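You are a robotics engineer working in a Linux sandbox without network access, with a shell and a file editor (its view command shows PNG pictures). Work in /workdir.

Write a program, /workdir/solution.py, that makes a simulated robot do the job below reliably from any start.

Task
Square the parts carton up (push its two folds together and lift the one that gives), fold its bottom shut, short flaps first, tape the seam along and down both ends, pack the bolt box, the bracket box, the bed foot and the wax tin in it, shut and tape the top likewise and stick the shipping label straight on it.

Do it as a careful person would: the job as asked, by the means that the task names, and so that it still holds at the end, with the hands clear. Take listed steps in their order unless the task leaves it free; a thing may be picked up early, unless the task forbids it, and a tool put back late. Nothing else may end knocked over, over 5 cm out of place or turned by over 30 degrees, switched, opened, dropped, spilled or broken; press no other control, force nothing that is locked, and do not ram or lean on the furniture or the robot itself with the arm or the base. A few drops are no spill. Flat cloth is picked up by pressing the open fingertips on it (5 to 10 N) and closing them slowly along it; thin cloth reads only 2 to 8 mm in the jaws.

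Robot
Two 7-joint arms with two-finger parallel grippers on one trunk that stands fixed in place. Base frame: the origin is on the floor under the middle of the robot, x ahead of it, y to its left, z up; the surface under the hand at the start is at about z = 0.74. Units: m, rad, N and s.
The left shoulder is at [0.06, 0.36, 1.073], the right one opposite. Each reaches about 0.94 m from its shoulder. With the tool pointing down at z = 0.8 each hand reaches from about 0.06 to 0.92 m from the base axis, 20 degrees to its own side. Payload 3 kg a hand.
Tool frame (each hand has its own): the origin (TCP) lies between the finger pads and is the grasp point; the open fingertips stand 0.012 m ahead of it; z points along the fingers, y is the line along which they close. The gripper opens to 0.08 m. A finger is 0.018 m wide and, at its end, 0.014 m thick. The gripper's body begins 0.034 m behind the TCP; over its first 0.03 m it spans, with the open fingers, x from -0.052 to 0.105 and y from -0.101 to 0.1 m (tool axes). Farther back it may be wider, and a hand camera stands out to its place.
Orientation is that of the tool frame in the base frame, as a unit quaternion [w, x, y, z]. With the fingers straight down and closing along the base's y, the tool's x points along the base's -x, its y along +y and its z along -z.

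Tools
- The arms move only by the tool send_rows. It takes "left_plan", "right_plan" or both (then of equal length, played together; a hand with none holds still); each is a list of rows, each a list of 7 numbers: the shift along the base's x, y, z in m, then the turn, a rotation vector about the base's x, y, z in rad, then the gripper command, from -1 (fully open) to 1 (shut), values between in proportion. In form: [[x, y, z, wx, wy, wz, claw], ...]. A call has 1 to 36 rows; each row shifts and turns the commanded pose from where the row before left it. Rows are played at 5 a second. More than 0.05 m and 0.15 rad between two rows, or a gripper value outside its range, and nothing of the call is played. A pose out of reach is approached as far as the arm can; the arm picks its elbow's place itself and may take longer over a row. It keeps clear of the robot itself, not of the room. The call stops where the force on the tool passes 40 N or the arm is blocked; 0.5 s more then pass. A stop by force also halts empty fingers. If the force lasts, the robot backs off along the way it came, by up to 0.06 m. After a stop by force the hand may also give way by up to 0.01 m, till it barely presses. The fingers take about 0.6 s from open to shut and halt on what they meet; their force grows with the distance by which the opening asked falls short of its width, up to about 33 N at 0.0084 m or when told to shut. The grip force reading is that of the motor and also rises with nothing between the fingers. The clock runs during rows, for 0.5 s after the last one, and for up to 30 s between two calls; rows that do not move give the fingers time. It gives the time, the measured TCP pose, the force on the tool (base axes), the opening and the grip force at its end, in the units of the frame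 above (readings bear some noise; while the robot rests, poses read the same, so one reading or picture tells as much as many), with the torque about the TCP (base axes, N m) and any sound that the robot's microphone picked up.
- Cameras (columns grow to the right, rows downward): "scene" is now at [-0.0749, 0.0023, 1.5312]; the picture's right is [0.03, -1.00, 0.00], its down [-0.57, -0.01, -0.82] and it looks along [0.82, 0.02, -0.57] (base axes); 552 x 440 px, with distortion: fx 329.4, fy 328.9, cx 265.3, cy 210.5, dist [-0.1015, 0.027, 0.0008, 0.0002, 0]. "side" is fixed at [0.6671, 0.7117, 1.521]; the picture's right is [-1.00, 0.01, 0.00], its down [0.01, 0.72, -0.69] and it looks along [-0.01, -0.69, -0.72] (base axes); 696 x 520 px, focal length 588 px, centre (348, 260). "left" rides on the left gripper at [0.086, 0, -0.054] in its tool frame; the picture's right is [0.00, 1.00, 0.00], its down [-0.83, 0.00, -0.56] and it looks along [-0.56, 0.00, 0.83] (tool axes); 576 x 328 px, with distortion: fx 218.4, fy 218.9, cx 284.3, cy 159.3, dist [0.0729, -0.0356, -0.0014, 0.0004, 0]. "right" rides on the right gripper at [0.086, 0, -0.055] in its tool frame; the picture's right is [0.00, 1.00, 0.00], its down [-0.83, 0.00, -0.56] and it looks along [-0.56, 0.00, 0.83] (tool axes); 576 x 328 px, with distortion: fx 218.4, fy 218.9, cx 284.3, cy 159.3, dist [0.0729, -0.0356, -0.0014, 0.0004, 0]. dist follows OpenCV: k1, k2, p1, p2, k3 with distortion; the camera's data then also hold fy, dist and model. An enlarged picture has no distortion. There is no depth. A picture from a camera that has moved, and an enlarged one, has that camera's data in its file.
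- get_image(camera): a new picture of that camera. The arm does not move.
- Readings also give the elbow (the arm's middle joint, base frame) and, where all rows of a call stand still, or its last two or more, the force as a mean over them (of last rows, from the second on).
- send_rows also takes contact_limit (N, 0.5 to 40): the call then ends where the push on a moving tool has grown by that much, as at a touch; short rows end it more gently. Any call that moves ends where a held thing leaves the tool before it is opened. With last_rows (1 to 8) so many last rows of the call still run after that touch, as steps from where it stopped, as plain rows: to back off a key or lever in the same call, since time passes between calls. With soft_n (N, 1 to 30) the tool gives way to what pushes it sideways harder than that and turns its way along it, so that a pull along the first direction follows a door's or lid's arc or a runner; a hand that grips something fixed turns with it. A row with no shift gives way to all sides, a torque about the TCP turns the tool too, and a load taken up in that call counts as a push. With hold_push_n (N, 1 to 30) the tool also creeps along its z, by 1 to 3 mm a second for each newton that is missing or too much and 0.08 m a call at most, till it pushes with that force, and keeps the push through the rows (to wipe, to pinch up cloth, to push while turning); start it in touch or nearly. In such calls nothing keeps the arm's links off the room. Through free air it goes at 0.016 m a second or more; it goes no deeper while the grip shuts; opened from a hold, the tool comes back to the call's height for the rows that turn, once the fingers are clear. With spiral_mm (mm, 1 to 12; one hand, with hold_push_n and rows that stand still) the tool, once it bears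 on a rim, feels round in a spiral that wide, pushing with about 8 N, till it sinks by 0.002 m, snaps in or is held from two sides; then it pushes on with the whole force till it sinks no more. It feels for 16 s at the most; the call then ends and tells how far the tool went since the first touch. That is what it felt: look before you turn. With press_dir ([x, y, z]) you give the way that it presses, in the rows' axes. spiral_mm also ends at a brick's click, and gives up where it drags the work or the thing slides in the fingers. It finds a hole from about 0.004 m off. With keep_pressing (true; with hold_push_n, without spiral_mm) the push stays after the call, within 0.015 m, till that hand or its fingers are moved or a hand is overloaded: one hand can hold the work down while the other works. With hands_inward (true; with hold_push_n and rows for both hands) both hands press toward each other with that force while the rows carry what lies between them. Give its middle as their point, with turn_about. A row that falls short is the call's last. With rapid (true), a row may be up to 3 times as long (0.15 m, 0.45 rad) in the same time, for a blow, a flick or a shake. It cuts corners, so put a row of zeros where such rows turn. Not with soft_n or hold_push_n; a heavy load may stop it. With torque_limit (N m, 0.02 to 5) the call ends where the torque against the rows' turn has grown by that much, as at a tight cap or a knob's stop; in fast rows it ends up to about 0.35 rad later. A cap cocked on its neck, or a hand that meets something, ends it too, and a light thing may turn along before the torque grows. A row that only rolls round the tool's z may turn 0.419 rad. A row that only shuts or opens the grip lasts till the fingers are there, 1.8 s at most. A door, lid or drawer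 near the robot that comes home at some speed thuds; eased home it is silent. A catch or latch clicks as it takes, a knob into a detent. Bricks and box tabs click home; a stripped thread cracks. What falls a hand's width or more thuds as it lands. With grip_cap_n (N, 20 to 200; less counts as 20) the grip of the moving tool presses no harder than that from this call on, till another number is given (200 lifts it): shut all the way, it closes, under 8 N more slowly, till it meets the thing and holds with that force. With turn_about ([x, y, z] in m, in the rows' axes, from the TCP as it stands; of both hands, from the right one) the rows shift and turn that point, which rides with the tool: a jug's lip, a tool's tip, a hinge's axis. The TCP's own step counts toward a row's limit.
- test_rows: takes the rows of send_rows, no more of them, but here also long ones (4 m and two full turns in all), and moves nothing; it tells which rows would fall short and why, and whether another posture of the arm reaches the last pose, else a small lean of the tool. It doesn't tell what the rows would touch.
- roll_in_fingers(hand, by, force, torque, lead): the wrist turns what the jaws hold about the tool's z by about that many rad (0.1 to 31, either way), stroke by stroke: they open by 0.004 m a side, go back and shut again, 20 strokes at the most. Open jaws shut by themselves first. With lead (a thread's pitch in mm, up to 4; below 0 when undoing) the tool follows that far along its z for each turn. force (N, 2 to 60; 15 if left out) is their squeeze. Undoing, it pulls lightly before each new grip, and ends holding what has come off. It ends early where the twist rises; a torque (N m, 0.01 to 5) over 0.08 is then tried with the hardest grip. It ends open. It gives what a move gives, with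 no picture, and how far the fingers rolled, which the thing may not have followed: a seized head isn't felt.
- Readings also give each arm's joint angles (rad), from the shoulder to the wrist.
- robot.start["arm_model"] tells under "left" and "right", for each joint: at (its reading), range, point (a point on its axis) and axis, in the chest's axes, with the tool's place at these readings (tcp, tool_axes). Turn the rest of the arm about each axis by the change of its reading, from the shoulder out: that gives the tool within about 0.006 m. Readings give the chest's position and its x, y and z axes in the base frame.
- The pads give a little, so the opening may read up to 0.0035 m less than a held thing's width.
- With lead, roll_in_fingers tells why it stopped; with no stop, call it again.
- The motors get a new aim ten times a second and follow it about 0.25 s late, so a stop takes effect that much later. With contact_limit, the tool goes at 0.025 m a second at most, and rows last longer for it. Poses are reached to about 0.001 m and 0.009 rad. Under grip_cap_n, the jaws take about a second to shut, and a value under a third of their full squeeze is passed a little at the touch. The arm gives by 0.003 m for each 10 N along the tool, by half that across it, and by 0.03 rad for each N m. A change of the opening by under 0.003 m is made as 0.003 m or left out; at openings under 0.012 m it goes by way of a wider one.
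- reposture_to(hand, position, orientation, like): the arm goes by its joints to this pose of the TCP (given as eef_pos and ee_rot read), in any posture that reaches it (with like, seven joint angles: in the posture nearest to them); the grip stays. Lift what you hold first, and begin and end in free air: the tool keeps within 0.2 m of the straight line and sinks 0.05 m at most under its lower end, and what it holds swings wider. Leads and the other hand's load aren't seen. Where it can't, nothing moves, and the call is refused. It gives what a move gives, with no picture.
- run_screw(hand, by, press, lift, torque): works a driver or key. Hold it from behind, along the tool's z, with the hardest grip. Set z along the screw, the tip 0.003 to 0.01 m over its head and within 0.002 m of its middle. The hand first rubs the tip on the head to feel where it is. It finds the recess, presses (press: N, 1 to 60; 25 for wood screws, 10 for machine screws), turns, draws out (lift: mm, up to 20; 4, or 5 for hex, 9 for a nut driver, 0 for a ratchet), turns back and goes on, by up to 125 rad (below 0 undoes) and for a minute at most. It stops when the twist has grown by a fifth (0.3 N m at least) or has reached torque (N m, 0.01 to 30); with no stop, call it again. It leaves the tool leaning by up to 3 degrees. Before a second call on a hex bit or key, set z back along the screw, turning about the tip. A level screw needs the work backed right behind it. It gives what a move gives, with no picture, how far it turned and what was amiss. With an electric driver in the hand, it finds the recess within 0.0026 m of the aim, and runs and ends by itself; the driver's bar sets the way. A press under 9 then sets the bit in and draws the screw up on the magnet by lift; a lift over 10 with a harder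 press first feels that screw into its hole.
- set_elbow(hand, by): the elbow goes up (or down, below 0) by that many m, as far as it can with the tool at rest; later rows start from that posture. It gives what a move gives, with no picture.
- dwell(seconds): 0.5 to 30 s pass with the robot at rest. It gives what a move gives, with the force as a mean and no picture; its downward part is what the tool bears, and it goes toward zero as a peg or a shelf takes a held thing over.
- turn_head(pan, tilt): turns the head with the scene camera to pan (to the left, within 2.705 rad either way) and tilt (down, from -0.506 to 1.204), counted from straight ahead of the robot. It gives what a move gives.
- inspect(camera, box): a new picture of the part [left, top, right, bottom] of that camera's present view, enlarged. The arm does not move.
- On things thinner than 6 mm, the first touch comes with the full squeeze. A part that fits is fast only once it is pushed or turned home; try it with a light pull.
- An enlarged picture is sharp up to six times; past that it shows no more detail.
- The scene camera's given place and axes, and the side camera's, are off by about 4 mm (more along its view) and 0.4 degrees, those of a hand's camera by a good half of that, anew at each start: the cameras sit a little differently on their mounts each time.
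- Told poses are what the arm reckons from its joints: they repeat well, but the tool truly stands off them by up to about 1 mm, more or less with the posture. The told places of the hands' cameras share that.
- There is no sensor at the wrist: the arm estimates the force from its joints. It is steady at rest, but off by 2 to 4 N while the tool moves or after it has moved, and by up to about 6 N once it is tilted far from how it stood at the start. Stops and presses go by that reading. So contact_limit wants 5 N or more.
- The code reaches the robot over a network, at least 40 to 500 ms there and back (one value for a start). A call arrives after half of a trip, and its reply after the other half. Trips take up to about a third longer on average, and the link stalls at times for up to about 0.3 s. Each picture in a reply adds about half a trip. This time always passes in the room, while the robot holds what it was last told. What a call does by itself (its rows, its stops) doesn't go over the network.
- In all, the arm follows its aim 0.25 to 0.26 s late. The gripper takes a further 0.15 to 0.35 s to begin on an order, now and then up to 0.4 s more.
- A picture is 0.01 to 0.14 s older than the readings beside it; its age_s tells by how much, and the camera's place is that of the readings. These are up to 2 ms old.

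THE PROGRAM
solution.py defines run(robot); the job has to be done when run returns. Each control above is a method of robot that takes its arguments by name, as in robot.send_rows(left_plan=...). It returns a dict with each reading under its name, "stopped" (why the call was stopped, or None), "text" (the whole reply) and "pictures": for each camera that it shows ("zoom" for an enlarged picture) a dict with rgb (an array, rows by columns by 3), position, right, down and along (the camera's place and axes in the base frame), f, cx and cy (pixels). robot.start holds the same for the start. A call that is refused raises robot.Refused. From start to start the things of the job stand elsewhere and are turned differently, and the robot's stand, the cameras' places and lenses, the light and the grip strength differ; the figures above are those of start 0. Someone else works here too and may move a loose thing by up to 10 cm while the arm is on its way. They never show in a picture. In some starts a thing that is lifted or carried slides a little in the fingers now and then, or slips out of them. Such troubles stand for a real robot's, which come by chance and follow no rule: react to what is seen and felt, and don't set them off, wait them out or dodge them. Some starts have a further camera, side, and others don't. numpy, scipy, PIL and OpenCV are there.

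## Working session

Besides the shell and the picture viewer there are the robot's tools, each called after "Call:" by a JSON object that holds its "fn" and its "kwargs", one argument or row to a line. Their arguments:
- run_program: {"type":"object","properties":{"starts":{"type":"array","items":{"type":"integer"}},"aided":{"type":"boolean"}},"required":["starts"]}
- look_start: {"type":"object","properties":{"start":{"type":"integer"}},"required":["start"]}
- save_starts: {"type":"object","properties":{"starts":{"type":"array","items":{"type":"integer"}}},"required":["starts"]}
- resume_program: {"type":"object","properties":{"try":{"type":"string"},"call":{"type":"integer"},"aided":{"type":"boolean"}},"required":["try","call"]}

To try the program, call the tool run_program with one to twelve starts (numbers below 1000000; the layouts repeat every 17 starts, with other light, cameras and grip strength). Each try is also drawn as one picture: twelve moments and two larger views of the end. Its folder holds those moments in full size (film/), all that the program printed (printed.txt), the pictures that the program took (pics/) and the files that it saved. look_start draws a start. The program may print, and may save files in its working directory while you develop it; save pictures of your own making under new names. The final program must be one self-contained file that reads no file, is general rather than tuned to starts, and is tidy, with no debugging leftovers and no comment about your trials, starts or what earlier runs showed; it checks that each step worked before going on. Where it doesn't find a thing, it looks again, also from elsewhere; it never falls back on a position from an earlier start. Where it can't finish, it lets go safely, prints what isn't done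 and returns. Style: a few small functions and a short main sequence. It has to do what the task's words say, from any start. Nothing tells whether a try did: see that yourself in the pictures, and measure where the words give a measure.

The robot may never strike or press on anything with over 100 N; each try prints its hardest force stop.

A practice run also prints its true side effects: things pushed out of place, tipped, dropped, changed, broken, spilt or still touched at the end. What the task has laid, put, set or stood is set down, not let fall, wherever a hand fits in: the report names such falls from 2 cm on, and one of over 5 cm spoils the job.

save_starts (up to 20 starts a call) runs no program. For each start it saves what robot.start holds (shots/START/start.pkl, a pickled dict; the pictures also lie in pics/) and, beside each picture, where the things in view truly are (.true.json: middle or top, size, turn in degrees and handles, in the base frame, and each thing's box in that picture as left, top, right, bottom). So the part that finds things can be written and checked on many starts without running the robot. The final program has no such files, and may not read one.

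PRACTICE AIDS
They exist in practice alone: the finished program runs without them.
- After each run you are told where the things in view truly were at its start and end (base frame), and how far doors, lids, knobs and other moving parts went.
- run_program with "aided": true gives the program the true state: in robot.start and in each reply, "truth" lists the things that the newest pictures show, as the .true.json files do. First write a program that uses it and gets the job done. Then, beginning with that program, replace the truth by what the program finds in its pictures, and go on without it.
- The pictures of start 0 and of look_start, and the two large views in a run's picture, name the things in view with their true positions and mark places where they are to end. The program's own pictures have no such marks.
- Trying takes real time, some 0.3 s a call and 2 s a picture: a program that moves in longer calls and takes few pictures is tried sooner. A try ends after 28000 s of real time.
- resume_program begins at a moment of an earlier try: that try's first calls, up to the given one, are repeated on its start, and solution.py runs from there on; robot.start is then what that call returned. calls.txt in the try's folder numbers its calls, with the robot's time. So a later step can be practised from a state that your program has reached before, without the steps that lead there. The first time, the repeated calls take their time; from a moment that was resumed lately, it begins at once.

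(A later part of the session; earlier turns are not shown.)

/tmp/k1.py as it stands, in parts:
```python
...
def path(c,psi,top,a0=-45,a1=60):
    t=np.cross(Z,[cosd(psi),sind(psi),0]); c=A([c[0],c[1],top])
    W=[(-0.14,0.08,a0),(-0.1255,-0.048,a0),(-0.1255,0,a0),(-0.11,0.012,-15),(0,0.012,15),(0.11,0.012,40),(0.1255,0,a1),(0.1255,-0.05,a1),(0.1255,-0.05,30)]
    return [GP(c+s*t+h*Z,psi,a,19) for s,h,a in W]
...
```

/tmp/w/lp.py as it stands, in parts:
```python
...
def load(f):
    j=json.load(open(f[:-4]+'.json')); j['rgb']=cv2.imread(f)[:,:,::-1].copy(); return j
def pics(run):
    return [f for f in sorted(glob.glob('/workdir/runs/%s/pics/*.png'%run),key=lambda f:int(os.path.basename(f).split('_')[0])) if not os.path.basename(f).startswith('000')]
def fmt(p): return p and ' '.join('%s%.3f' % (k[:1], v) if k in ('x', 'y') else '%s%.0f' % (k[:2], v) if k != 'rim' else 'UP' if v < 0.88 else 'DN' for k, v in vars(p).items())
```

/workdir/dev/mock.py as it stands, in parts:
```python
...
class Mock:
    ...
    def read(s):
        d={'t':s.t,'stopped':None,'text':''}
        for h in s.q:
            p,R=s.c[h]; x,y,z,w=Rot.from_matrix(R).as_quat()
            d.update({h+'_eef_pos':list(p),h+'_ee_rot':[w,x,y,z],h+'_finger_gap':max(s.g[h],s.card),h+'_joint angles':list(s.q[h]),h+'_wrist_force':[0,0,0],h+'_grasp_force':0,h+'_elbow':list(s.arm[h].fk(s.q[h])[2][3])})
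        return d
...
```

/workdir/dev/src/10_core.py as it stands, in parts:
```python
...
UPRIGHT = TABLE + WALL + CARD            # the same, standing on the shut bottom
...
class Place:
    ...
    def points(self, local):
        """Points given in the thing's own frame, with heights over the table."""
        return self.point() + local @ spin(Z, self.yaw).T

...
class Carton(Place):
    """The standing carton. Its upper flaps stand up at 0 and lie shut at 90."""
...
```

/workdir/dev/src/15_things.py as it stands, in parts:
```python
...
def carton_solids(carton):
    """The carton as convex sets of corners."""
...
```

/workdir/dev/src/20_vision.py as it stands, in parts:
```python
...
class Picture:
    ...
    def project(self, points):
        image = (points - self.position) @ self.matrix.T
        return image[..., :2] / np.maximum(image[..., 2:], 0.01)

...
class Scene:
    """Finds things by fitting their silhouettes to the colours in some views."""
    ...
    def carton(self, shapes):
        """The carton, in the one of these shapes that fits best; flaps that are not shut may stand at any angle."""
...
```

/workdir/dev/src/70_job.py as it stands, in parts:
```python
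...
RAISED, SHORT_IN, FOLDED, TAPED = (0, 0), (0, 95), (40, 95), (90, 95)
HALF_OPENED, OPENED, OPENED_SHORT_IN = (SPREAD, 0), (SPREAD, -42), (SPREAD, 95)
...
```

```bash
cd /workdir; cat dev/src/20_vision.py dev/src/40_tape.py
```

```text
# ---------------------------------------------------------------- seeing

GRID_STEP = 0.005
GRID = np.stack(np.meshgrid(np.arange(0.45, 1.005, GRID_STEP), np.arange(-0.7, 0.7, GRID_STEP), [TABLE],
                            indexing="ij"), -1)[:, :, 0]


def ramp(value, none, full):
    return np.clip((value - none) / (full - none), 0, 1)


def colour_shares(redder, bluer, lighter):
    """How much each pixel is of each colour, given the logarithms of how it differs from the table."""
    warm = ramp(redder, 0.12, 0.22)
    shares = {"red": ramp(redder, 0.42, 0.62) * ramp(bluer, -0.3, -0.2),
              "orange": warm * ramp(bluer, -0.36, -0.46),
              "white": ramp(lighter, -0.05, 0.2) * ramp(bluer, 0.02, 0.1) * ramp(redder, 0.35, 0.25),
              "blue": ramp(bluer - redder, 0.1, 0.25),
              "green": ramp(redder, -0.05, -0.14) * ramp(bluer, 0.05, -0.05),
              "grey": ramp(redder, 0.04, 0.09) * ramp(redder, 0.26, 0.2) * ramp(bluer, -0.14, -0.06)
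              * ramp(lighter, -0.1, -0.3)}
    shares["table"] = np.clip(1 - warm - sum(shares.values()), 0, 1)
    shares["brown"] = np.clip(warm - shares["red"] - shares["white"], 0, 1)
    shares["metal"] = ramp(redder, 0.04, 0.08) * ramp(redder, 0.32, 0.26) * ramp(bluer, -0.08, -0.02)
    return shares


class Picture:
    """A picture from a hand's camera, without its distortion and in logarithms of its colours."""

    def __init__(self, picture):
        self.position = np.array(picture["position"])
        lens = np.array([[picture["f"], 0, picture["cx"]], [0, picture["fy"], picture["cy"]], [0, 0, 1]])
        self.matrix = lens @ [picture["right"], picture["down"], picture["along"]]
        rgb = cv2.undistort(picture["rgb"], lens, np.array(picture["dist"], float))
        self.filled = rgb.max(axis=2) > 0
        self.channels = cv2.split(np.log(cv2.GaussianBlur(rgb.astype(np.float32), (0, 0), 0.6) + 8))

    def project(self, points):
        image = (points - self.position) @ self.matrix.T
        return image[..., :2] / np.maximum(image[..., 2:], 0.01)

    def sample(self, image, points):
        return cv2.remap(image, self.project(points).astype(np.float32), None, cv2.INTER_LINEAR)

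    def near_dark_lines(self):
        """1 on thin dark lines, falling to 0 at 40 pixels from them."""
        darker = cv2.morphologyEx(self.channels[0], cv2.MORPH_BLACKHAT, np.ones((13, 13)))
        lines = cv2.erode(np.uint8(darker > 0.3), np.ones((2, 2))) & self.filled
        return cv2.GaussianBlur(ramp(cv2.distanceTransform(1 - lines, cv2.DIST_L2, 5), 40, 0), (0, 0), 2)


class View(Picture):
    """A picture of the table, sorted into colours."""

    def __init__(self, picture):
        super().__init__(picture)
        red, green, blue = self.channels
        self.colour = np.dstack([red - green, blue - green, green])
        slope = np.hypot(*np.gradient(green))
        self.edges = cv2.GaussianBlur(ramp(slope, 0.01, 0.08), (0, 0), 1.5)

        rows, columns = np.indices(green.shape)
        rays = np.dstack([columns, rows, np.ones_like(rows)]) @ np.linalg.inv(self.matrix).T
        self.ground = (self.position + rays * (TABLE - self.position[2]) / np.minimum(rays[..., 2:], -1e-3))[..., :2]
        fingers = (rows > picture["cy"] + 0.27 * picture["f"]) & (np.abs(columns - picture["cx"]) > 0.3 * picture["f"])
        usable = ~fingers & self.filled & (np.abs(self.ground - [0.85, 0]) < [0.45, 0.8]).all(axis=2)

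        greenish = usable & (red - green < 0.04) & (blue - green < -0.08)
        if greenish.mean() < 0.02:
            raise Snag("the table is out of sight")
        self.colour -= np.median(self.colour[greenish], axis=0)
        self.shares = colour_shares(*cv2.split(self.colour))

        bare = usable & (self.shares["table"] > 0.9) & (self.colour[..., 2] > -0.6)
        self.outline = cv2.convexHull(cv2.findNonZero(cv2.erode(bare.astype(np.uint8), np.ones((7, 7)))))[:, 0]
        self.whole = np.ones_like(green)
        self.known = usable * cv2.fillConvexPoly(np.zeros_like(green), self.outline, 1)

    def paint(self, place, coats):
        """Fills the outline of each (corners, image) pair from its image; gives the patch and where it lies."""
        turn, origin, size = spin(Z, place.yaw).T, place.point(), self.known.shape[::-1]
        hulls = [cv2.convexHull(np.int32(16 * self.project(origin + solid @ turn)))[:, 0] for solid, _ in coats]
        pixels = np.clip(np.vstack(hulls) // 16, 0, np.subtract(size, 2))
        (left, top), (right, bottom) = pixels.min(axis=0), pixels.max(axis=0) + 2
        window = np.s_[top:bottom, left:right]
        patch = np.zeros_like(self.known[window])
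        for hull, (_, image) in zip(hulls, coats):
            mask = cv2.fillConvexPoly(np.zeros(patch.shape, np.uint8), hull - 16 * np.int32([left, top]), 1, shift=4)
            cv2.copyTo(image[window], mask, patch)
        return patch, window

    def total(self, place, coats):
        return float(self.paint(place, coats)[0].sum())

    def along_edge(self, place, start, end):
        """The length, in pixels, over which an edge shows on this line."""
        points = place.points(np.linspace(start, end, 25)[None])
        lengths = np.linalg.norm(np.diff(self.project(points[0]), axis=0), axis=1)
        return float(self.sample(self.edges, points)[0, 1:] @ lengths)

    def evidence(self, colours, known):
        """For a thing of these colours: 1 where they show, -1 on the bare table, a little against on other things."""
        own = np.minimum(sum(self.shares[name] for name in colours), 1)
        return known * (1.3 * own - 0.7 * self.shares["table"] - 0.3)

    def likely_places(self, thing, known):
        """The few places at which all of the thing's colours show, with bare table around them."""
        main = box_around(thing.coats[0][1])
        points, radius = GRID + main.height * Z, main.width / 2
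        likely = np.minimum(disc_mean(self.sample(self.shares["table"], points), 3 * radius), 0.4)
        likely *= GRID[..., 0] < thing.farthest
        for colours, _ in thing.coats[:2]:
            likely *= disc_mean(self.sample(known * sum(self.shares[name] for name in colours), points), 1.2 * radius)
        peaks, least = [], 0.2 * likely.max()
        while len(peaks) < 3 and likely.max() > max(least, 1e-3):
            peaks.append(GRID.reshape(-1, 3)[likely.argmax()])
            likely[np.linalg.norm(GRID - peaks[-1], axis=2) < 3 * radius] = 0
        return [[Place(*Place(x, y, yaw).point(-main.along, -main.across)[:2], yaw) for yaw in thing.headings]
                for x, y, _ in peaks]

    def scoring(self, thing, known):
        """A function that sums up the evidence for the thing being at a place."""
        return partial(self.total, coats=[(solid, self.evidence(colours, known)) for colours, solid in thing.coats])

    def fit(self, thing, known, starts, expected):
        """The best place for the thing near these starts, and how well its `expected` pixels match: 1 at the most."""
        score = self.scoring(thing, known)
        _, rough = max((climb(score, start, dict(x=0.008, y=0.008), 1) for start in starts), key=itemgetter(0))
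        top, best = climb(score, rough, dict(x=0.006, y=0.006, yaw=6 * (len(thing.headings) > 1)))
        return best, top / max(self.total(best, [(solid, expected) for _, solid in thing.coats]), 50)

    def apart_from(self, others):
        """The known part of the picture without the `others`, which are (place, solids) pairs."""
        known = self.known.copy()
        for place, solids in others:
            patch, window = self.paint(place, [(solid, self.whole) for solid in solids])
            known[window] *= 1 - patch
        return cv2.erode(known, np.ones((5, 5)))

    def search(self, thing, known):
        """Fits the thing wherever it may be."""
        for starts in self.likely_places(thing, known):
            place, match = self.fit(thing, known, starts, self.whole)
            table, around = (self.total(place, [(corners(part, 0.015), image) for part in thing.parts]
                                        + [(corners(part), 0 * image) for part in thing.parts])
                             for image in (known * self.shares["table"], known))
            if place.point(thing.parts[0].along, thing.parts[0].across)[0] < thing.farthest:
                in_view = self.sample(self.whole, place.points(thing.coats[0][1])[None]).mean()
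                yield place, in_view * match * min(table / (0.7 * around + 30), 1) ** 2


def climb(score, start, steps, rounds=4):
    """Changes the fields named in `steps`, by ever smaller steps, while the score rises."""
    best, top = start, score(start)
    for scale in 0.5 ** np.arange(rounds):
        before = -np.inf
        while top > before:
            before = top
            for (field, step), sign in product(steps.items(), (scale, -scale)):
                trial = replace(best, **{field: getattr(best, field) + sign * step})
                if (value := score(trial)) > top:
                    best, top = trial, value
    return top, best


def disc_mean(image, radius):
    reach = round(radius / GRID_STEP)
    disc = cv2.getStructuringElement(cv2.MORPH_ELLIPSE, (2 * reach + 1,) * 2).astype(np.float32)
    return cv2.filter2D(image, -1, disc / disc.sum(), borderType=cv2.BORDER_CONSTANT)


class Scene:
    """Finds things by fitting their silhouettes to the colours in some views."""

    def __init__(self, pictures, earlier_views=()):
        self.views = [*earlier_views, *map(View, pictures)]

    def inside_table(self, points):
        bare = [view.ground[row, column] for view in self.views for column, row in view.outline]
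        table = cv2.convexHull(np.float32(bare))
        return np.array([cv2.pointPolygonTest(table, point[:2], True) for point in points])

    def carton(self, shapes):
        """The carton, in the one of these shapes that fits best; flaps that are not shut may stand at any angle."""
        evidence = [view.evidence(["brown"], view.known) for view in self.views]

        def covered(carton, images=evidence):
            if isinstance(carton, Lying) and carton.opening > 20 and abs(wrap(carton.yaw - 90, 180)) > 50:
                return -np.inf           # it looks much the same crosswise, but is opened with an end toward the robot
            solids = carton_solids(carton)
            return sum(view.total(carton, [(solid, image) for solid in solids])
                       for view, image in zip(self.views, images))

        def score(carton):
            flaps = carton_solids(carton)[1:]
            edges = sum(view.along_edge(carton, *flap[1::2]) for flap in flaps for view in self.views)
            return covered(carton) + 4 * edges

        brown = sum(view.sample(image, GRID) for view, image in zip(self.views, evidence))
        x, y, _ = GRID.reshape(-1, 3)[disc_mean(brown, 0.12).argmax()]
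        fits = []
        for shape in shapes:
            _, centred = climb(covered, replace(shape, x=x, y=y), dict(x=0.02, y=0.02), 1)
            _, rough = max((climb(covered, replace(centred, yaw=yaw), dict(x=0.016, y=0.016, yaw=8), 3)
                            for yaw in range(0, 180, 30)), key=itemgetter(0))
            bends = (dict(opening=8) if isinstance(shape, Lying) else
                     dict(long_flaps=16, short_flaps=16) if shape.long_flaps < 90 else {})
            fits.append(climb(score, rough, dict(x=0.006, y=0.006, yaw=3, **bends)))
        _, best = max(fits, key=itemgetter(0))
        if covered(best) > 0.6 * covered(best, [view.known for view in self.views]) > 2000:
            return best.facing(90 if isinstance(best, Lying) else SPOT.yaw)

    def thing(self, ways, others):
        """In which of these ways a thing lies, as all views have it, and where, as the nearer camera sees it."""
        views, found = [(view, view.apart_from(others)) for view in self.views], []
        for way in ways:
            fits = [(match - 0.5 * abs(place.y - view.position[1]), place)
                    for view, known in views for place, match in view.search(way, known) if match > 0.35]
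            if fits:
                _, place = max(fits, key=itemgetter(0))
                evidence = sum(view.scoring(way, known)(place) for view, known in views)
                found.append((evidence * (1.25 if way is ways[0] else 1), way, place))
        return max(found, key=itemgetter(0))[1:] if found else None

    def thing_near(self, thing, place):
        fits = [view.fit(thing, view.known, [place], 0.8 * view.known + 0.2) for view in self.views]
        place, match = max(fits, key=itemgetter(1))
        return place if match > 0.35 else None

    def yellowing(self, carton, along, down=0.0):
        """How much yellower than the card on both sides the seam is there, or the end wall `down` from it."""
        points = np.array([[carton.point(along, across + offset, carton.rim + CARD - down)
                            for offset in (-0.008, 0, 0.008)] for across in (-0.055, 0, 0.055)])
        view = min(self.views, key=lambda view: np.linalg.norm(view.position - points[1, 1]))
        left, middle, right = np.median(view.sample(view.colour, points)[..., 1], axis=1)
        return min(left, right) - middle

    def seam(self, carton):
        return [self.yellowing(carton, along) for along in np.linspace(-0.09, 0.09, 10)]

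    def tape_along(self, carton):
        return min(self.seam(carton)) > 0.12

    def tape_down_ends(self, carton):
        return all(self.yellowing(carton, side * (HALF_L + CARD / 2), down) > 0.12
                   for side, down in product((1, -1), (0.025, 0.04)))

    def contents(self, carton):
        """The colours, in each view, of the part of the carton in which the items are stacked."""
        points = np.array([[carton.point(along, across, TABLE + 0.04) for along in np.linspace(-0.03, 0.03, 13)]
                           for across in np.linspace(-0.07, 0.07, 29)])
        return np.array([view.sample(view.colour, points) for view in self.views])


# ---------------------------------------------------------------- the tape gun

ROLLER = 0.012                           # its radius


@dataclass
class Hold:
    """How the gun sits in the right hand: its shifts, and how far its head has sagged."""
    along: float = 0.0
    across: float = 0.0
    up: float = 0.0
    sag: float = 0.0


SLID = Hold(along=0.06)                  # allowed for when the gun has slid too far to be measured


def on_gun(gun, hold=Hold(), up=0.0, back=0.0, gap=None):
    """The right hand on the handle of the lying gun."""
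    return at(gun.point(-0.036 - hold.along, -0.018, TABLE + 0.029 + up),
              tool(gun.yaw + 180, 23 + hold.sag), (0, 0, back), gap)


def roller_at(carton, hold, along, z, tilt, across=0.0):
    """The right hand with the gun's roller there and its handle tilted toward the robot."""
    frame = spin(Z, carton.yaw) @ spin(Y, -tilt)
    return Pose(carton.point(along, across, z) + frame @ [0.0325, 0, 0.178 + hold.along],
                frame @ tool(90, hold.sag - 67))


ELBOW_OUT = {"left": [-0.85, 0.6, 1.4, 2.0, -0.7, 0.95, 0.0],
             "right": [-1.0, 1.1, 1.3, 1.9, -1.4, 0.85, -2.4]}


def see_hold(rig, start, **steps):
    """Measures the hold by the dark ring around the gun's hub, which lies right under the hand's camera."""
    rig.wait(0.8)
    picture, hand = Picture(*rig.pictures(["right"])), rig.pose("right")
    lines, angles = picture.near_dark_lines(), np.arange(95, 266, 5)
    ring = np.c_[ROLL.along + 0.0375 * cos(angles), ROLL.across + 0.0375 * sin(angles), TABLE + 0.056 + 0 * angles]

    def score(hold):
        grasp = on_gun(Place(0, 0), hold)
        points = hand.p + (ring + [0, hold.across, hold.up] - grasp.p) @ grasp.R @ hand.R.T
        return picture.sample(lines, points[None]).mean()

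    match, hold = climb(score, start, steps or dict(along=0.003, sag=2), 6)
    return hold if match > 0.78 else SLID


def firm_hold(rig, start, **steps):
    hold = see_hold(rig, start, **steps)
    if hold.along > 0.025 or abs(hold.sag) > 12:
        raise Snag("the gun sits badly in the fingers")
    return hold


def reach_gun(rig, gun):
    rig.reposture("right", on_gun(gun, up=0.2), ELBOW_OUT["right"])
    rig.move(right=on_gun(gun, back=0.07, gap=OPEN))


def grip_handle(rig):
    rig.grip("right", SHUT)
    if not 0.016 < rig.gap("right") < 0.028:
        raise Snag("missed the gun's handle")


def grip_gun(rig, gun):
    rig.move(right=[on_gun(gun, back=0.05), on_gun(gun)], speed=0.015)
    grip_handle(rig)
    return firm_hold(rig, Hold(), along=0.003, across=0.003, up=0.003)


def swing_up(gun, hold):
    """Poses that raise the handle of the lifted gun while its head stays low over the table."""
    flat, raised = on_gun(gun, hold, up=0.045), roller_at(Place(0.76, -0.24, -25), hold, 0, 0.8, 15)
    turn = Rotation.from_matrix(raised.R @ flat.R.T).as_rotvec()
    return [Pose(flat.p + (raised.p - flat.p) * [share, share, sin(90 * share)],
                 Rotation.from_rotvec(turn * share).as_matrix() @ flat.R) for share in np.linspace(0, 1, 7)]


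def lift_gun(rig, gun, hold):
    rig.move(right=swing_up(gun, hold), speed=0.02, turn=0.1)
    return firm_hold(rig, hold)


def on_both_flaps(carton, height, across=0.0):
    return at(carton.point(-0.075, across, carton.rim + height), tool(carton.yaw, -12), gap=OPEN)


def hold_shut(rig, carton):
    rig.reposture("left", on_both_flaps(carton, 0.15), ELBOW_OUT["left"])
    rig.move(left=on_both_flaps(carton, 0.07))
    rig.move(left=on_both_flaps(carton, 0.008), speed=0.014)
    rig.press("left", on_both_flaps(carton, 0.006), 0.011)


def facing_end(carton, side):
    """A hand whose camera sees the end wall on its side."""
    return Pose(carton.point(-side * HALF_L, 0, carton.rim + 0.15) + [-0.02, side * 0.15, 0], tool(-90 * side), OPEN)


def press_roller(rig, pose, give, direction):
    depth = rig.press("right", pose, give, direction)
    if depth > 0.023:
        raise Snag("the roller does not meet the carton")
    return depth


def lay_tape(rig, carton, hold):
    """Runs a strip up the far end, along the seam and down the near end, and cuts it.

    The left hand holds the flaps shut ahead of the roller, then steadies the carton from the side.
    The right elbow is kept out to the side, so that the wrist never has to bend backward.
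    """
    def roller(along, height, tilt, across=0.0):
        return roller_at(carton, hold, along, carton.rim + height, tilt, across)

    def feel_end(side, guess, height, tilt):
        """Presses the roller on an end wall; returns where along the carton that wall lies."""
        start = guess + side * (ROLLER + 0.004)
        depth = press_roller(rig, roller(start, height, tilt), 0.004, -side * spin(Z, carton.yaw) @ X)
        return start - side * (depth + pressed)

    def on_rim(height, outward=0.0, lean=60):
        return at(carton.point(-0.06, HALF_W - 0.018 + outward, carton.rim + height),
                  tool(carton.yaw + 105, lean), (-0.009, 0, 0.012), gap=0.05)

    length, pressed, down, elbow = 2 * HALF_L + CARD, ROLLER - 0.007, -0.058, carton.rim + 0.2
    rig.lower_elbow("right", elbow)
    rig.move(right=roller(length / 2 + 0.04, down, -50), speed=0.02, turn=0.1)
    hold = firm_hold(rig, hold)
    far = feel_end(1, length / 2, down, -50)
    rig.move(right=roller(far + pressed, -0.002, -50), speed=0.007)
    for step in (far + 0.006, 0.011, -34), (far + 0.001, 0.017, -19), (far - 0.01, 0.017, -3):
        rig.move(right=roller(*step), speed=0.007, turn=0.1)
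        rig.lower_elbow("right", elbow)
    hold = firm_hold(rig, hold)
    top = ROLLER - press_roller(rig, roller(far - 0.01, ROLLER, -3), 0.0055, -Z)
    rig.move(right=roller(0.04, top, -3), speed=0.01)

    rig.move(left=[on_both_flaps(carton, 0.04), on_both_flaps(carton, 0.05, 0.13),
                   on_rim(0.04, 0.05, 40), on_rim(0.02)])
    rig.lower_elbow("left", carton.rim + 0.25)
    rig.press("left", on_rim(0.003), 0.01)
    near = far - length
    rig.move(right=roller(near + 0.004, top, -3), speed=0.012)
    rig.move(right=[roller(near - 0.012, ROLLER, -3), roller(near - 0.02, ROLLER, 15), roller(near - 0.02, -0.005, 70)],
             speed=0.007)
    wall = feel_end(-1, near, -0.005, 70) - pressed
    rig.move(right=roller(wall, down, 70), speed=0.007)
    rig.move(right=[roller(wall, down, 45), roller(wall - 0.002, down, 25)], turn=0.08)
    rig.move(right=roller(wall - 0.038, down, 20), speed=0.01)


def lay_gun_down(rig, carton, rest, hold):
    """Brings the gun back over the carton and then low over the table."""
    over, beyond = (roller_at(carton, hold, along, carton.rim + 0.045, 15, across)
                    for along, across in ((0.03, -0.08), (0.12, -0.12)))
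    rig.move(right=[shifted(rig.aim["right"], (over.p - rig.aim["right"].p) * Z), over], speed=0.03)
    rig.lower_elbow("right", carton.rim + 0.22)
    rig.move(right=[beyond, *swing_up(rest, hold)[::-1]], speed=0.03, turn=0.1)
    rig.move(right=on_gun(rest, hold), speed=0.008)
    rig.grip("right", 0.06)
    rig.move(right=[on_gun(rest, hold, back=0.07), on_gun(rest, up=0.2)], speed=0.03)


def put_gun_back(rig, carton, rest, hold):
    """Lays the gun down as it now sits in the fingers, and looks anew if that is halted."""
    for _ in range(3):
        with suppress(Snag):
            if rig.holds("right"):
                lay_gun_down(rig, carton, rest, see_hold(rig, hold))
    if rig.holds("right"):
        rig.back_off(["right"])
```

```bash
cd /workdir; cat /tmp/w/cs /tmp/w/lp.py; cat runs/068_start217/printed.txt; ls runs/068_start217; wc -l runs/068_start217/calls.txt
```

```text
#!/bin/bash
awk -v a=$2 -v b=$3 '$1>=a && $1<=b {k=substr($4,1,3); if (k=="sen") printf "s"; else if (k=="get") printf "g"; else printf " %s:%s[%d] ", $1,k,$2}' /workdir/runs/$1/calls.txt; echo
import glob,json,numpy as np,cv2,os,pickle
exec(''.join(open(f).read() for f in sorted(glob.glob('/workdir/dev/src/[1-8]*.py'))))
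cv2.setNumThreads(1)
np.set_printoptions(precision=3,suppress=True,linewidth=200)
def load(f):
    j=json.load(open(f[:-4]+'.json')); j['rgb']=cv2.imread(f)[:,:,::-1].copy(); return j
def pics(run):
    return [f for f in sorted(glob.glob('/workdir/runs/%s/pics/*.png'%run),key=lambda f:int(os.path.basename(f).split('_')[0])) if not os.path.basename(f).startswith('000')]
def fmt(p): return p and ' '.join('%s%.3f' % (k[:1], v) if k in ('x', 'y') else '%s%.0f' % (k[:2], v) if k != 'rim' else 'UP' if v < 0.88 else 'DN' for k, v in vars(p).items())
Stopped: stopped in row 21 (right hand): the force on the tool passed its limit at 51 N (the readings are from after the stop) (hand on the other arm); the commanded pose is now the measured one. Not done: tape the top; stick the label on
calls.txt
film
film.png
pics
printed.txt
solution.py
765 runs/068_start217/calls.txt
```

View /workdir/runs/068_start217/film.png

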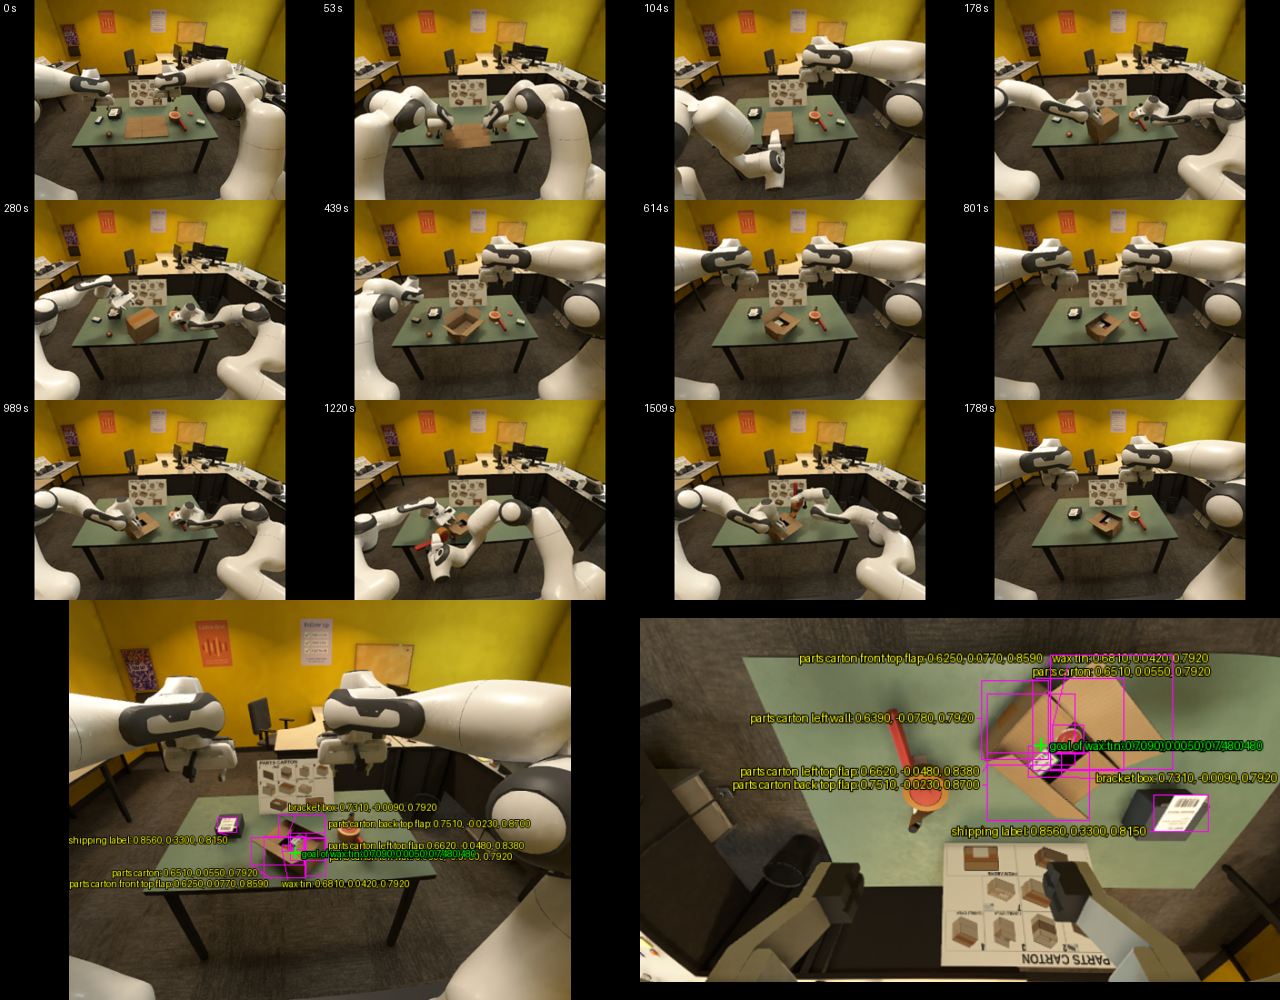

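```bash
cd /workdir; /tmp/w/cs 068_start217 330 470; ls runs/068_start217/pics | grep png | tr '\n' ' '; echo; sed -n 1,5p runs/068_start217/calls.txt
```

```text
sggss 335:dwe[793] ssgg 340:rep[807] ssss 345:rep[818] sgss 350:dwe[826] gs 353:dwe[834] g 355:set[836] s 357:dwe[841] gsssssss 366:set[854] s 368:set[858] s 370:set[862]  371:dwe[864] gssssss 379:set[878] sssssssssss 391:dwe[903] gs 394:set[909] sssssssss 404:rep[942]  405:rep[946] ggssssgg 414:rep[971] ssss 419:rep[982] sgss 424:dwe[990] gs 427:dwe[998] g 429:set[1000] s 431:dwe[1005] gssssss 439:set[1018] s 441:set[1022] s 443:set[1026]  444:dwe[1027] gsssss 451:set[1040] ssssssssssss 464:dwe[1071] gs 467:set[1078] sss
000_left.png 000_right.png 000_scene.png 000_side.png 002_left.png 003_right.png 006_left.png 007_right.png 013_left.png 015_right.png 018_left.png 021_left.png 032_left.png 033_right.png 041_left.png 042_right.png 058_left.png 059_right.png 071_left.png 072_right.png 080_left.png 081_right.png 089_left.png 090_right.png 099_right.png 104_right.png 108_right.png 111_right.png 128_right.png 150_right.png 163_left.png 164_right.png 166_left.png 167_right.png 169_left.png 170_right.png 180_left.png 181_right.png 190_left.png 191_right.png 199_left.png 200_right.png 211_left.png 212_right.png 219_left.png 220_right.png 222_left.png 225_left.png 234_left.png 235_right.png 237_left.png 240_left.png 249_left.png 250_right.png 253_right.png 256_right.png 264_left.png 265_right.png 268_left.png 271_left.png 279_left.png 280_right.png 283_right.png 286_right.png 294_left.png 295_right.png 302_left.png 303_right.png 312_left.png 313_right.png 319_left.png 320_right.png 329_left.png 330_right.png 336_left.png 337_right.png 346_left.png 347_right.png 354_left.png 355_right.png 364_left.png 365_right.png 372_left.png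 373_right.png 381_left.png 382_right.png 389_left.png 390_right.png 398_right.png 402_right.png 405_right.png 409_right.png 424_right.png 445_right.png 460_left.png 461_right.png 466_left.png 467_right.png 475_right.png 480_right.png 483_right.png 487_right.png 500_right.png 521_right.png 532_left.png 533_right.png 538_left.png 539_right.png 547_right.png 551_right.png 555_right.png 559_right.png 572_right.png 593_right.png 603_left.png 604_right.png 618_left.png 619_right.png 624_left.png 625_right.png 633_right.png 637_right.png 640_right.png 644_right.png 658_right.png 666_right.png 680_left.png 681_right.png 687_left.png 688_right.png 696_right.png 700_right.png 703_right.png 707_right.png 721_right.png 744_right.png 759_left.png 760_right.png 762_right.png 771_left.png 772_right.png 777_left.png 778_right.png 786_left.png 787_right.png 796_left.png 797_right.png 805_left.png 806_right.png 814_left.png 815_right.png 824_left.png 825_right.png 
1 2.7 s send_rows
2 3.0 s get_image
3 3.5 s get_image
4 7.4 s send_rows
5 7.8 s get_image
```

View /workdir/runs/068_start220/film.png

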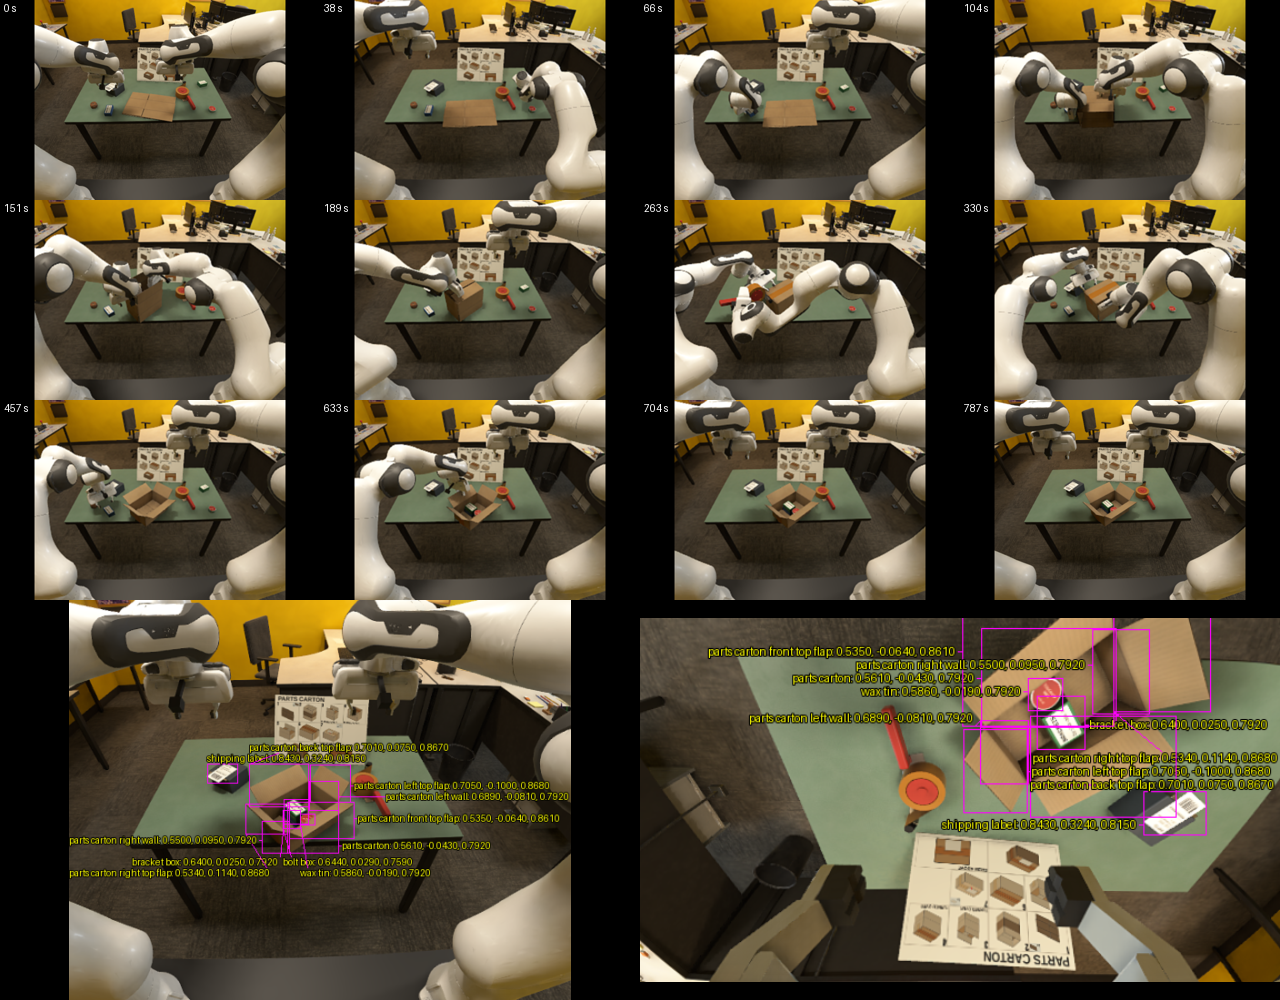

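```bash
cd /workdir; cat > /tmp/w/r1.py <<'E'
import sys
exec(open('/tmp/w/lp.py').read())
run=sys.argv[1]; a,b=int(sys.argv[2]),int(sys.argv[3])
P=pics(run); num=lambda f:int(os.path.basename(f).split('_')[0])
prs=[(f,g) for f,g in zip(P,P[1:]) if f.endswith('left.png') and g.endswith('right.png') and num(g)==num(f)+1 and a<=num(f)<=b]
tiles=[]
for f,g in prs:
    L,R=load(f),load(g)
    s=Scene([L,R])
    st=(RAISED, SHORT_IN, FOLDED, OPENED, OPENED_SHORT_IN)
    c1=s.carton([Carton(0,0,0,UPRIGHT,*OPENED)])
    c=s.carton([Carton(0,0,0,UPRIGHT,*x) for x in st])
    print(num(f),'opened:',fmt(c1),'| any:',fmt(c),flush=True)
    row=[]
    for p,v in zip((L,R),s.views):
        lens=np.array([[p["f"],0,p["cx"]],[0,p["fy"],p["cy"]],[0,0,1]])
        im=cv2.undistort(p['rgb'],lens,np.array(p['dist'],float))[:,:,::-1].copy()
        if c:
            for sol in carton_solids(c):
                h=cv2.convexHull(np.int32(v.project(c.points(sol))))
                cv2.polylines(im,[h],True,(255,0,0),1)
        row.append(im[40:300,130:450])
    t=np.hstack(row); cv2.putText(t,str(num(f)),(5,20),0,0.7,(0,255,255),2); tiles.append(t)
if len(tiles)%2: tiles.append(0*tiles[0])
cv2.imwrite(sys.argv[4],np.vstack([np.hstack(tiles[i:i+2]) for i in range(0,len(tiles),2)]))
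E
python3 /tmp/w/r1.py 068_start217 279 347 /tmp/a.png & 
ls runs/068_start220/pics | grep png | tr '\n' ' '; echo; wait
```

```text
000_left.png 000_right.png 000_scene.png 000_side.png 002_left.png 003_right.png 006_left.png 007_right.png 013_left.png 015_right.png 018_right.png 021_right.png 032_left.png 033_right.png 035_left.png 039_left.png 050_left.png 051_right.png 059_left.png 060_right.png 075_left.png 076_right.png 088_left.png 089_right.png 096_left.png 097_right.png 106_left.png 107_right.png 116_right.png 121_right.png 125_right.png 128_right.png 142_right.png 164_right.png 176_left.png 177_right.png 179_left.png 180_right.png 182_left.png 183_right.png 194_left.png 195_right.png 204_left.png 205_right.png 212_left.png 213_right.png 220_left.png 221_right.png 232_left.png 233_right.png 242_left.png 243_right.png 246_left.png 249_left.png 259_left.png 260_right.png 262_right.png 265_right.png 274_left.png 275_right.png 277_left.png 280_left.png 289_left.png 290_right.png 292_right.png 295_right.png 304_left.png 305_right.png 316_left.png 317_right.png 326_left.png 327_right.png 338_left.png 339_right.png 349_left.png 350_right.png 361_left.png 362_right.png 373_left.png 374_right.png 384_left.png 385_right.png 396_left.png 397_right.png 407_left.png 408_right.png 
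279 opened: x0.659 y0.036 ya-44 UP lo-59 sh-44 sk0 | any: x0.659 y0.036 ya-44 UP lo-59 sh-44 sk0
294 opened: x0.657 y0.034 ya-44 UP lo-61 sh-42 sk0 | any: x0.657 y0.034 ya-44 UP lo-61 sh-42 sk0
302 opened: x0.661 y0.034 ya-44 UP lo-63 sh92 sk0 | any: x0.653 y0.025 ya-44 UP lo-50 sh93 sk0
312 opened: x0.679 y0.057 ya-45 UP lo-65 sh92 sk0 | any: x0.670 y0.047 ya-45 UP lo-36 sh93 sk0
319 opened: x0.561 y-0.006 ya-135 UP lo-95 sh-40 sk0 | any: x0.613 y-0.009 ya-46 UP lo-43 sh93 sk0
329 opened: x0.675 y0.056 ya-45 UP lo-65 sh44 sk0 | any: x0.667 y0.045 ya-46 UP lo-34 sh93 sk0
336 opened: x0.556 y-0.005 ya45 UP lo-91 sh-38 sk0 | any: x0.610 y-0.008 ya-46 UP lo-37 sh91 sk0
346 opened: x0.671 y0.051 ya-45 UP lo-65 sh92 sk0 | any: x0.661 y0.042 ya-44 UP lo-34 sh91 sk0
```

View /tmp/a.png

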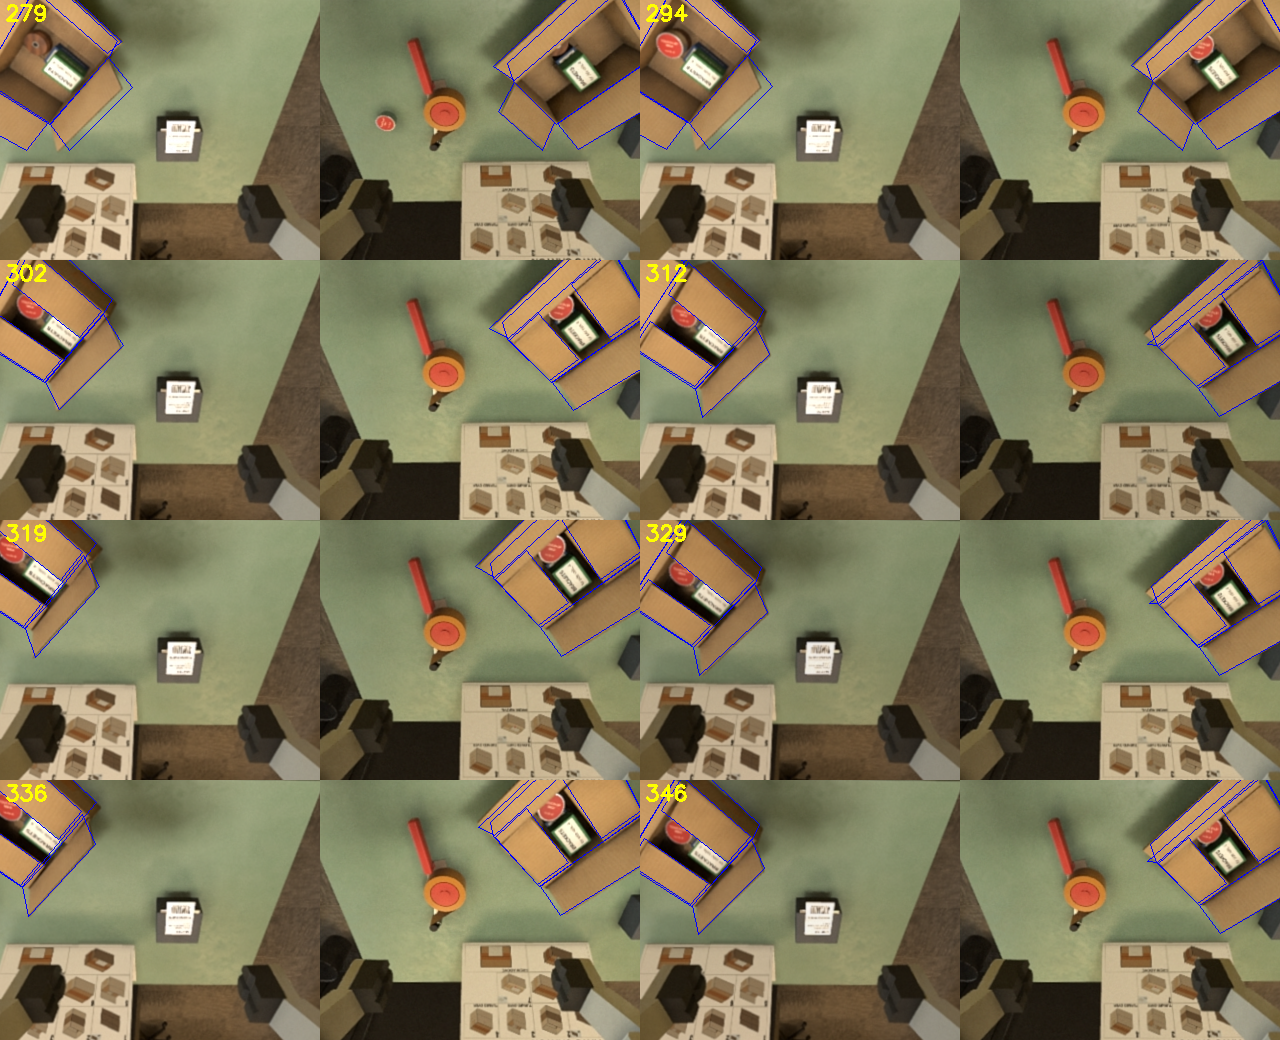

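```bash
cd /workdir; python3 /tmp/w/r1.py 068_start220 232 339 /tmp/b.png
```

```text
232 opened: x0.665 y0.053 ya-46 UP lo-65 sh-42 sk0 | any: x0.665 y0.053 ya-46 UP lo-65 sh-42 sk0
242 opened: x0.624 y0.017 ya-46 UP lo-65 sh-42 sk0 | any: x0.624 y0.017 ya-46 UP lo-65 sh-42 sk0
259 opened: x0.622 y0.016 ya-46 UP lo-59 sh-42 sk0 | any: x0.622 y0.016 ya-46 UP lo-59 sh-42 sk0
274 opened: x0.622 y0.016 ya-46 UP lo-59 sh-40 sk0 | any: x0.622 y0.016 ya-46 UP lo-59 sh-40 sk0
289 opened: x0.624 y0.018 ya-45 UP lo-65 sh-42 sk0 | any: x0.624 y0.018 ya-45 UP lo-65 sh-42 sk0
304 opened: x0.621 y0.017 ya-46 UP lo-59 sh-42 sk0 | any: x0.621 y0.017 ya-46 UP lo-59 sh-42 sk0
316 opened: x0.624 y0.016 ya-46 UP lo-65 sh-42 sk0 | any: x0.624 y0.016 ya-46 UP lo-65 sh-42 sk0
326 opened: x0.582 y-0.022 ya-46 UP lo-65 sh-40 sk0 | any: x0.582 y-0.022 ya-46 UP lo-65 sh-40 sk0
338 opened: x0.586 y-0.018 ya-48 UP lo-53 sh-40 sk0 | any: x0.586 y-0.018 ya-48 UP lo-53 sh-40 sk0
```

View /tmp/b.png

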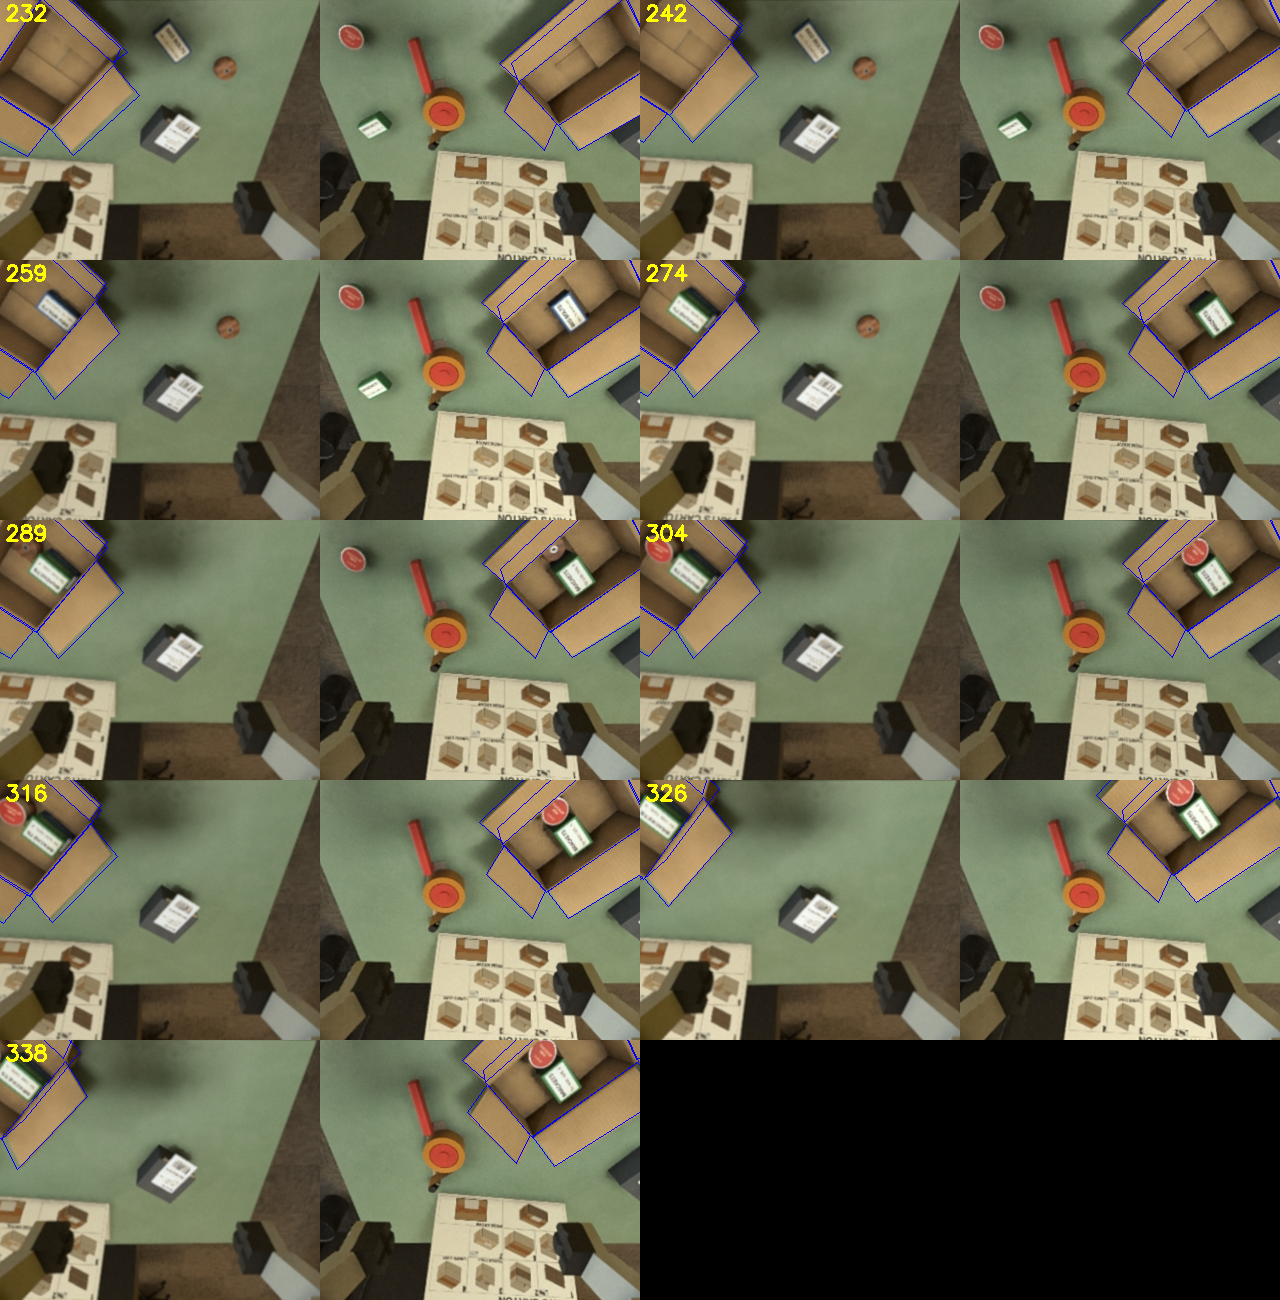

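```bash
cd /workdir; awk '$1>=200 && $1<=300' runs/068_start220/calls.txt | awk '{printf "%s:%s[%d] ", $1, substr($4,1,3), $2}'; echo; cat runs/068_start220/printed.txt; ls runs/068_start220/film
```

```text
200:sen[452] 201:get[452] 202:get[452] 203:sen[457] 204:get[457] 205:sen[459] 206:sen[461] 207:get[462] 208:sen[463] 209:sen[470] 210:sen[472] 211:sen[475] 212:sen[477] 213:sen[480] 214:sen[482] 215:rep[485] 216:get[485] 217:get[485] 218:sen[493] 219:get[493] 220:sen[495] 221:sen[497] 222:get[497] 223:sen[498] 224:sen[504] 225:sen[506] 226:sen[509] 227:sen[511] 228:sen[513] 229:sen[516] 230:get[516] 231:get[517] 232:sen[524] 233:get[524] 234:sen[526] 235:sen[528] 236:get[529] 237:sen[530] 238:sen[534] 239:sen[537] 240:sen[540] 241:sen[542] 242:sen[544] 243:sen[547] 244:get[547] 245:get[548] 246:sen[554] 247:get[555] 248:sen[557] 249:sen[559] 250:get[559] 251:sen[560] 252:sen[565] 253:sen[567] 254:sen[570] 255:sen[572] 256:sen[574] 257:sen[577] 258:get[578] 259:get[578] 260:sen[584] 261:sen[586] 262:sen[588] 263:sen[589] 264:sen[592] 265:sen[593] 266:sen[595] 267:sen[597] 268:sen[600] 269:get[600] 270:get[600] 271:sen[605] 272:sen[606] 273:sen[609] 274:sen[611] 275:sen[613] 276:sen[614] 277:sen[616] 278:sen[619] 279:get[620] 280:get[620] 281:sen[625] 282:sen[626] 283:sen[628] 284:sen[630] 285:sen[632] 286:sen[634] 287:sen[636] 288:sen[637] 289:sen[640] 290:get[640] 291:get[641] 292:sen[645] 293:sen[647] 294:sen[649] 295:sen[650] 296:sen[653] 297:sen[655] 298:sen[656] 299:sen[658] 300:sen[661] 
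Stopped: missed the flap. Not done: fold the top shut; tape the top; stick the label on
00_0s.png
01_38s.png
02_66s.png
03_104s.png
04_151s.png
05_189s.png
06_263s.png
07_330s.png
08_457s.png
09_633s.png
10_704s.png
11_787s.png
```

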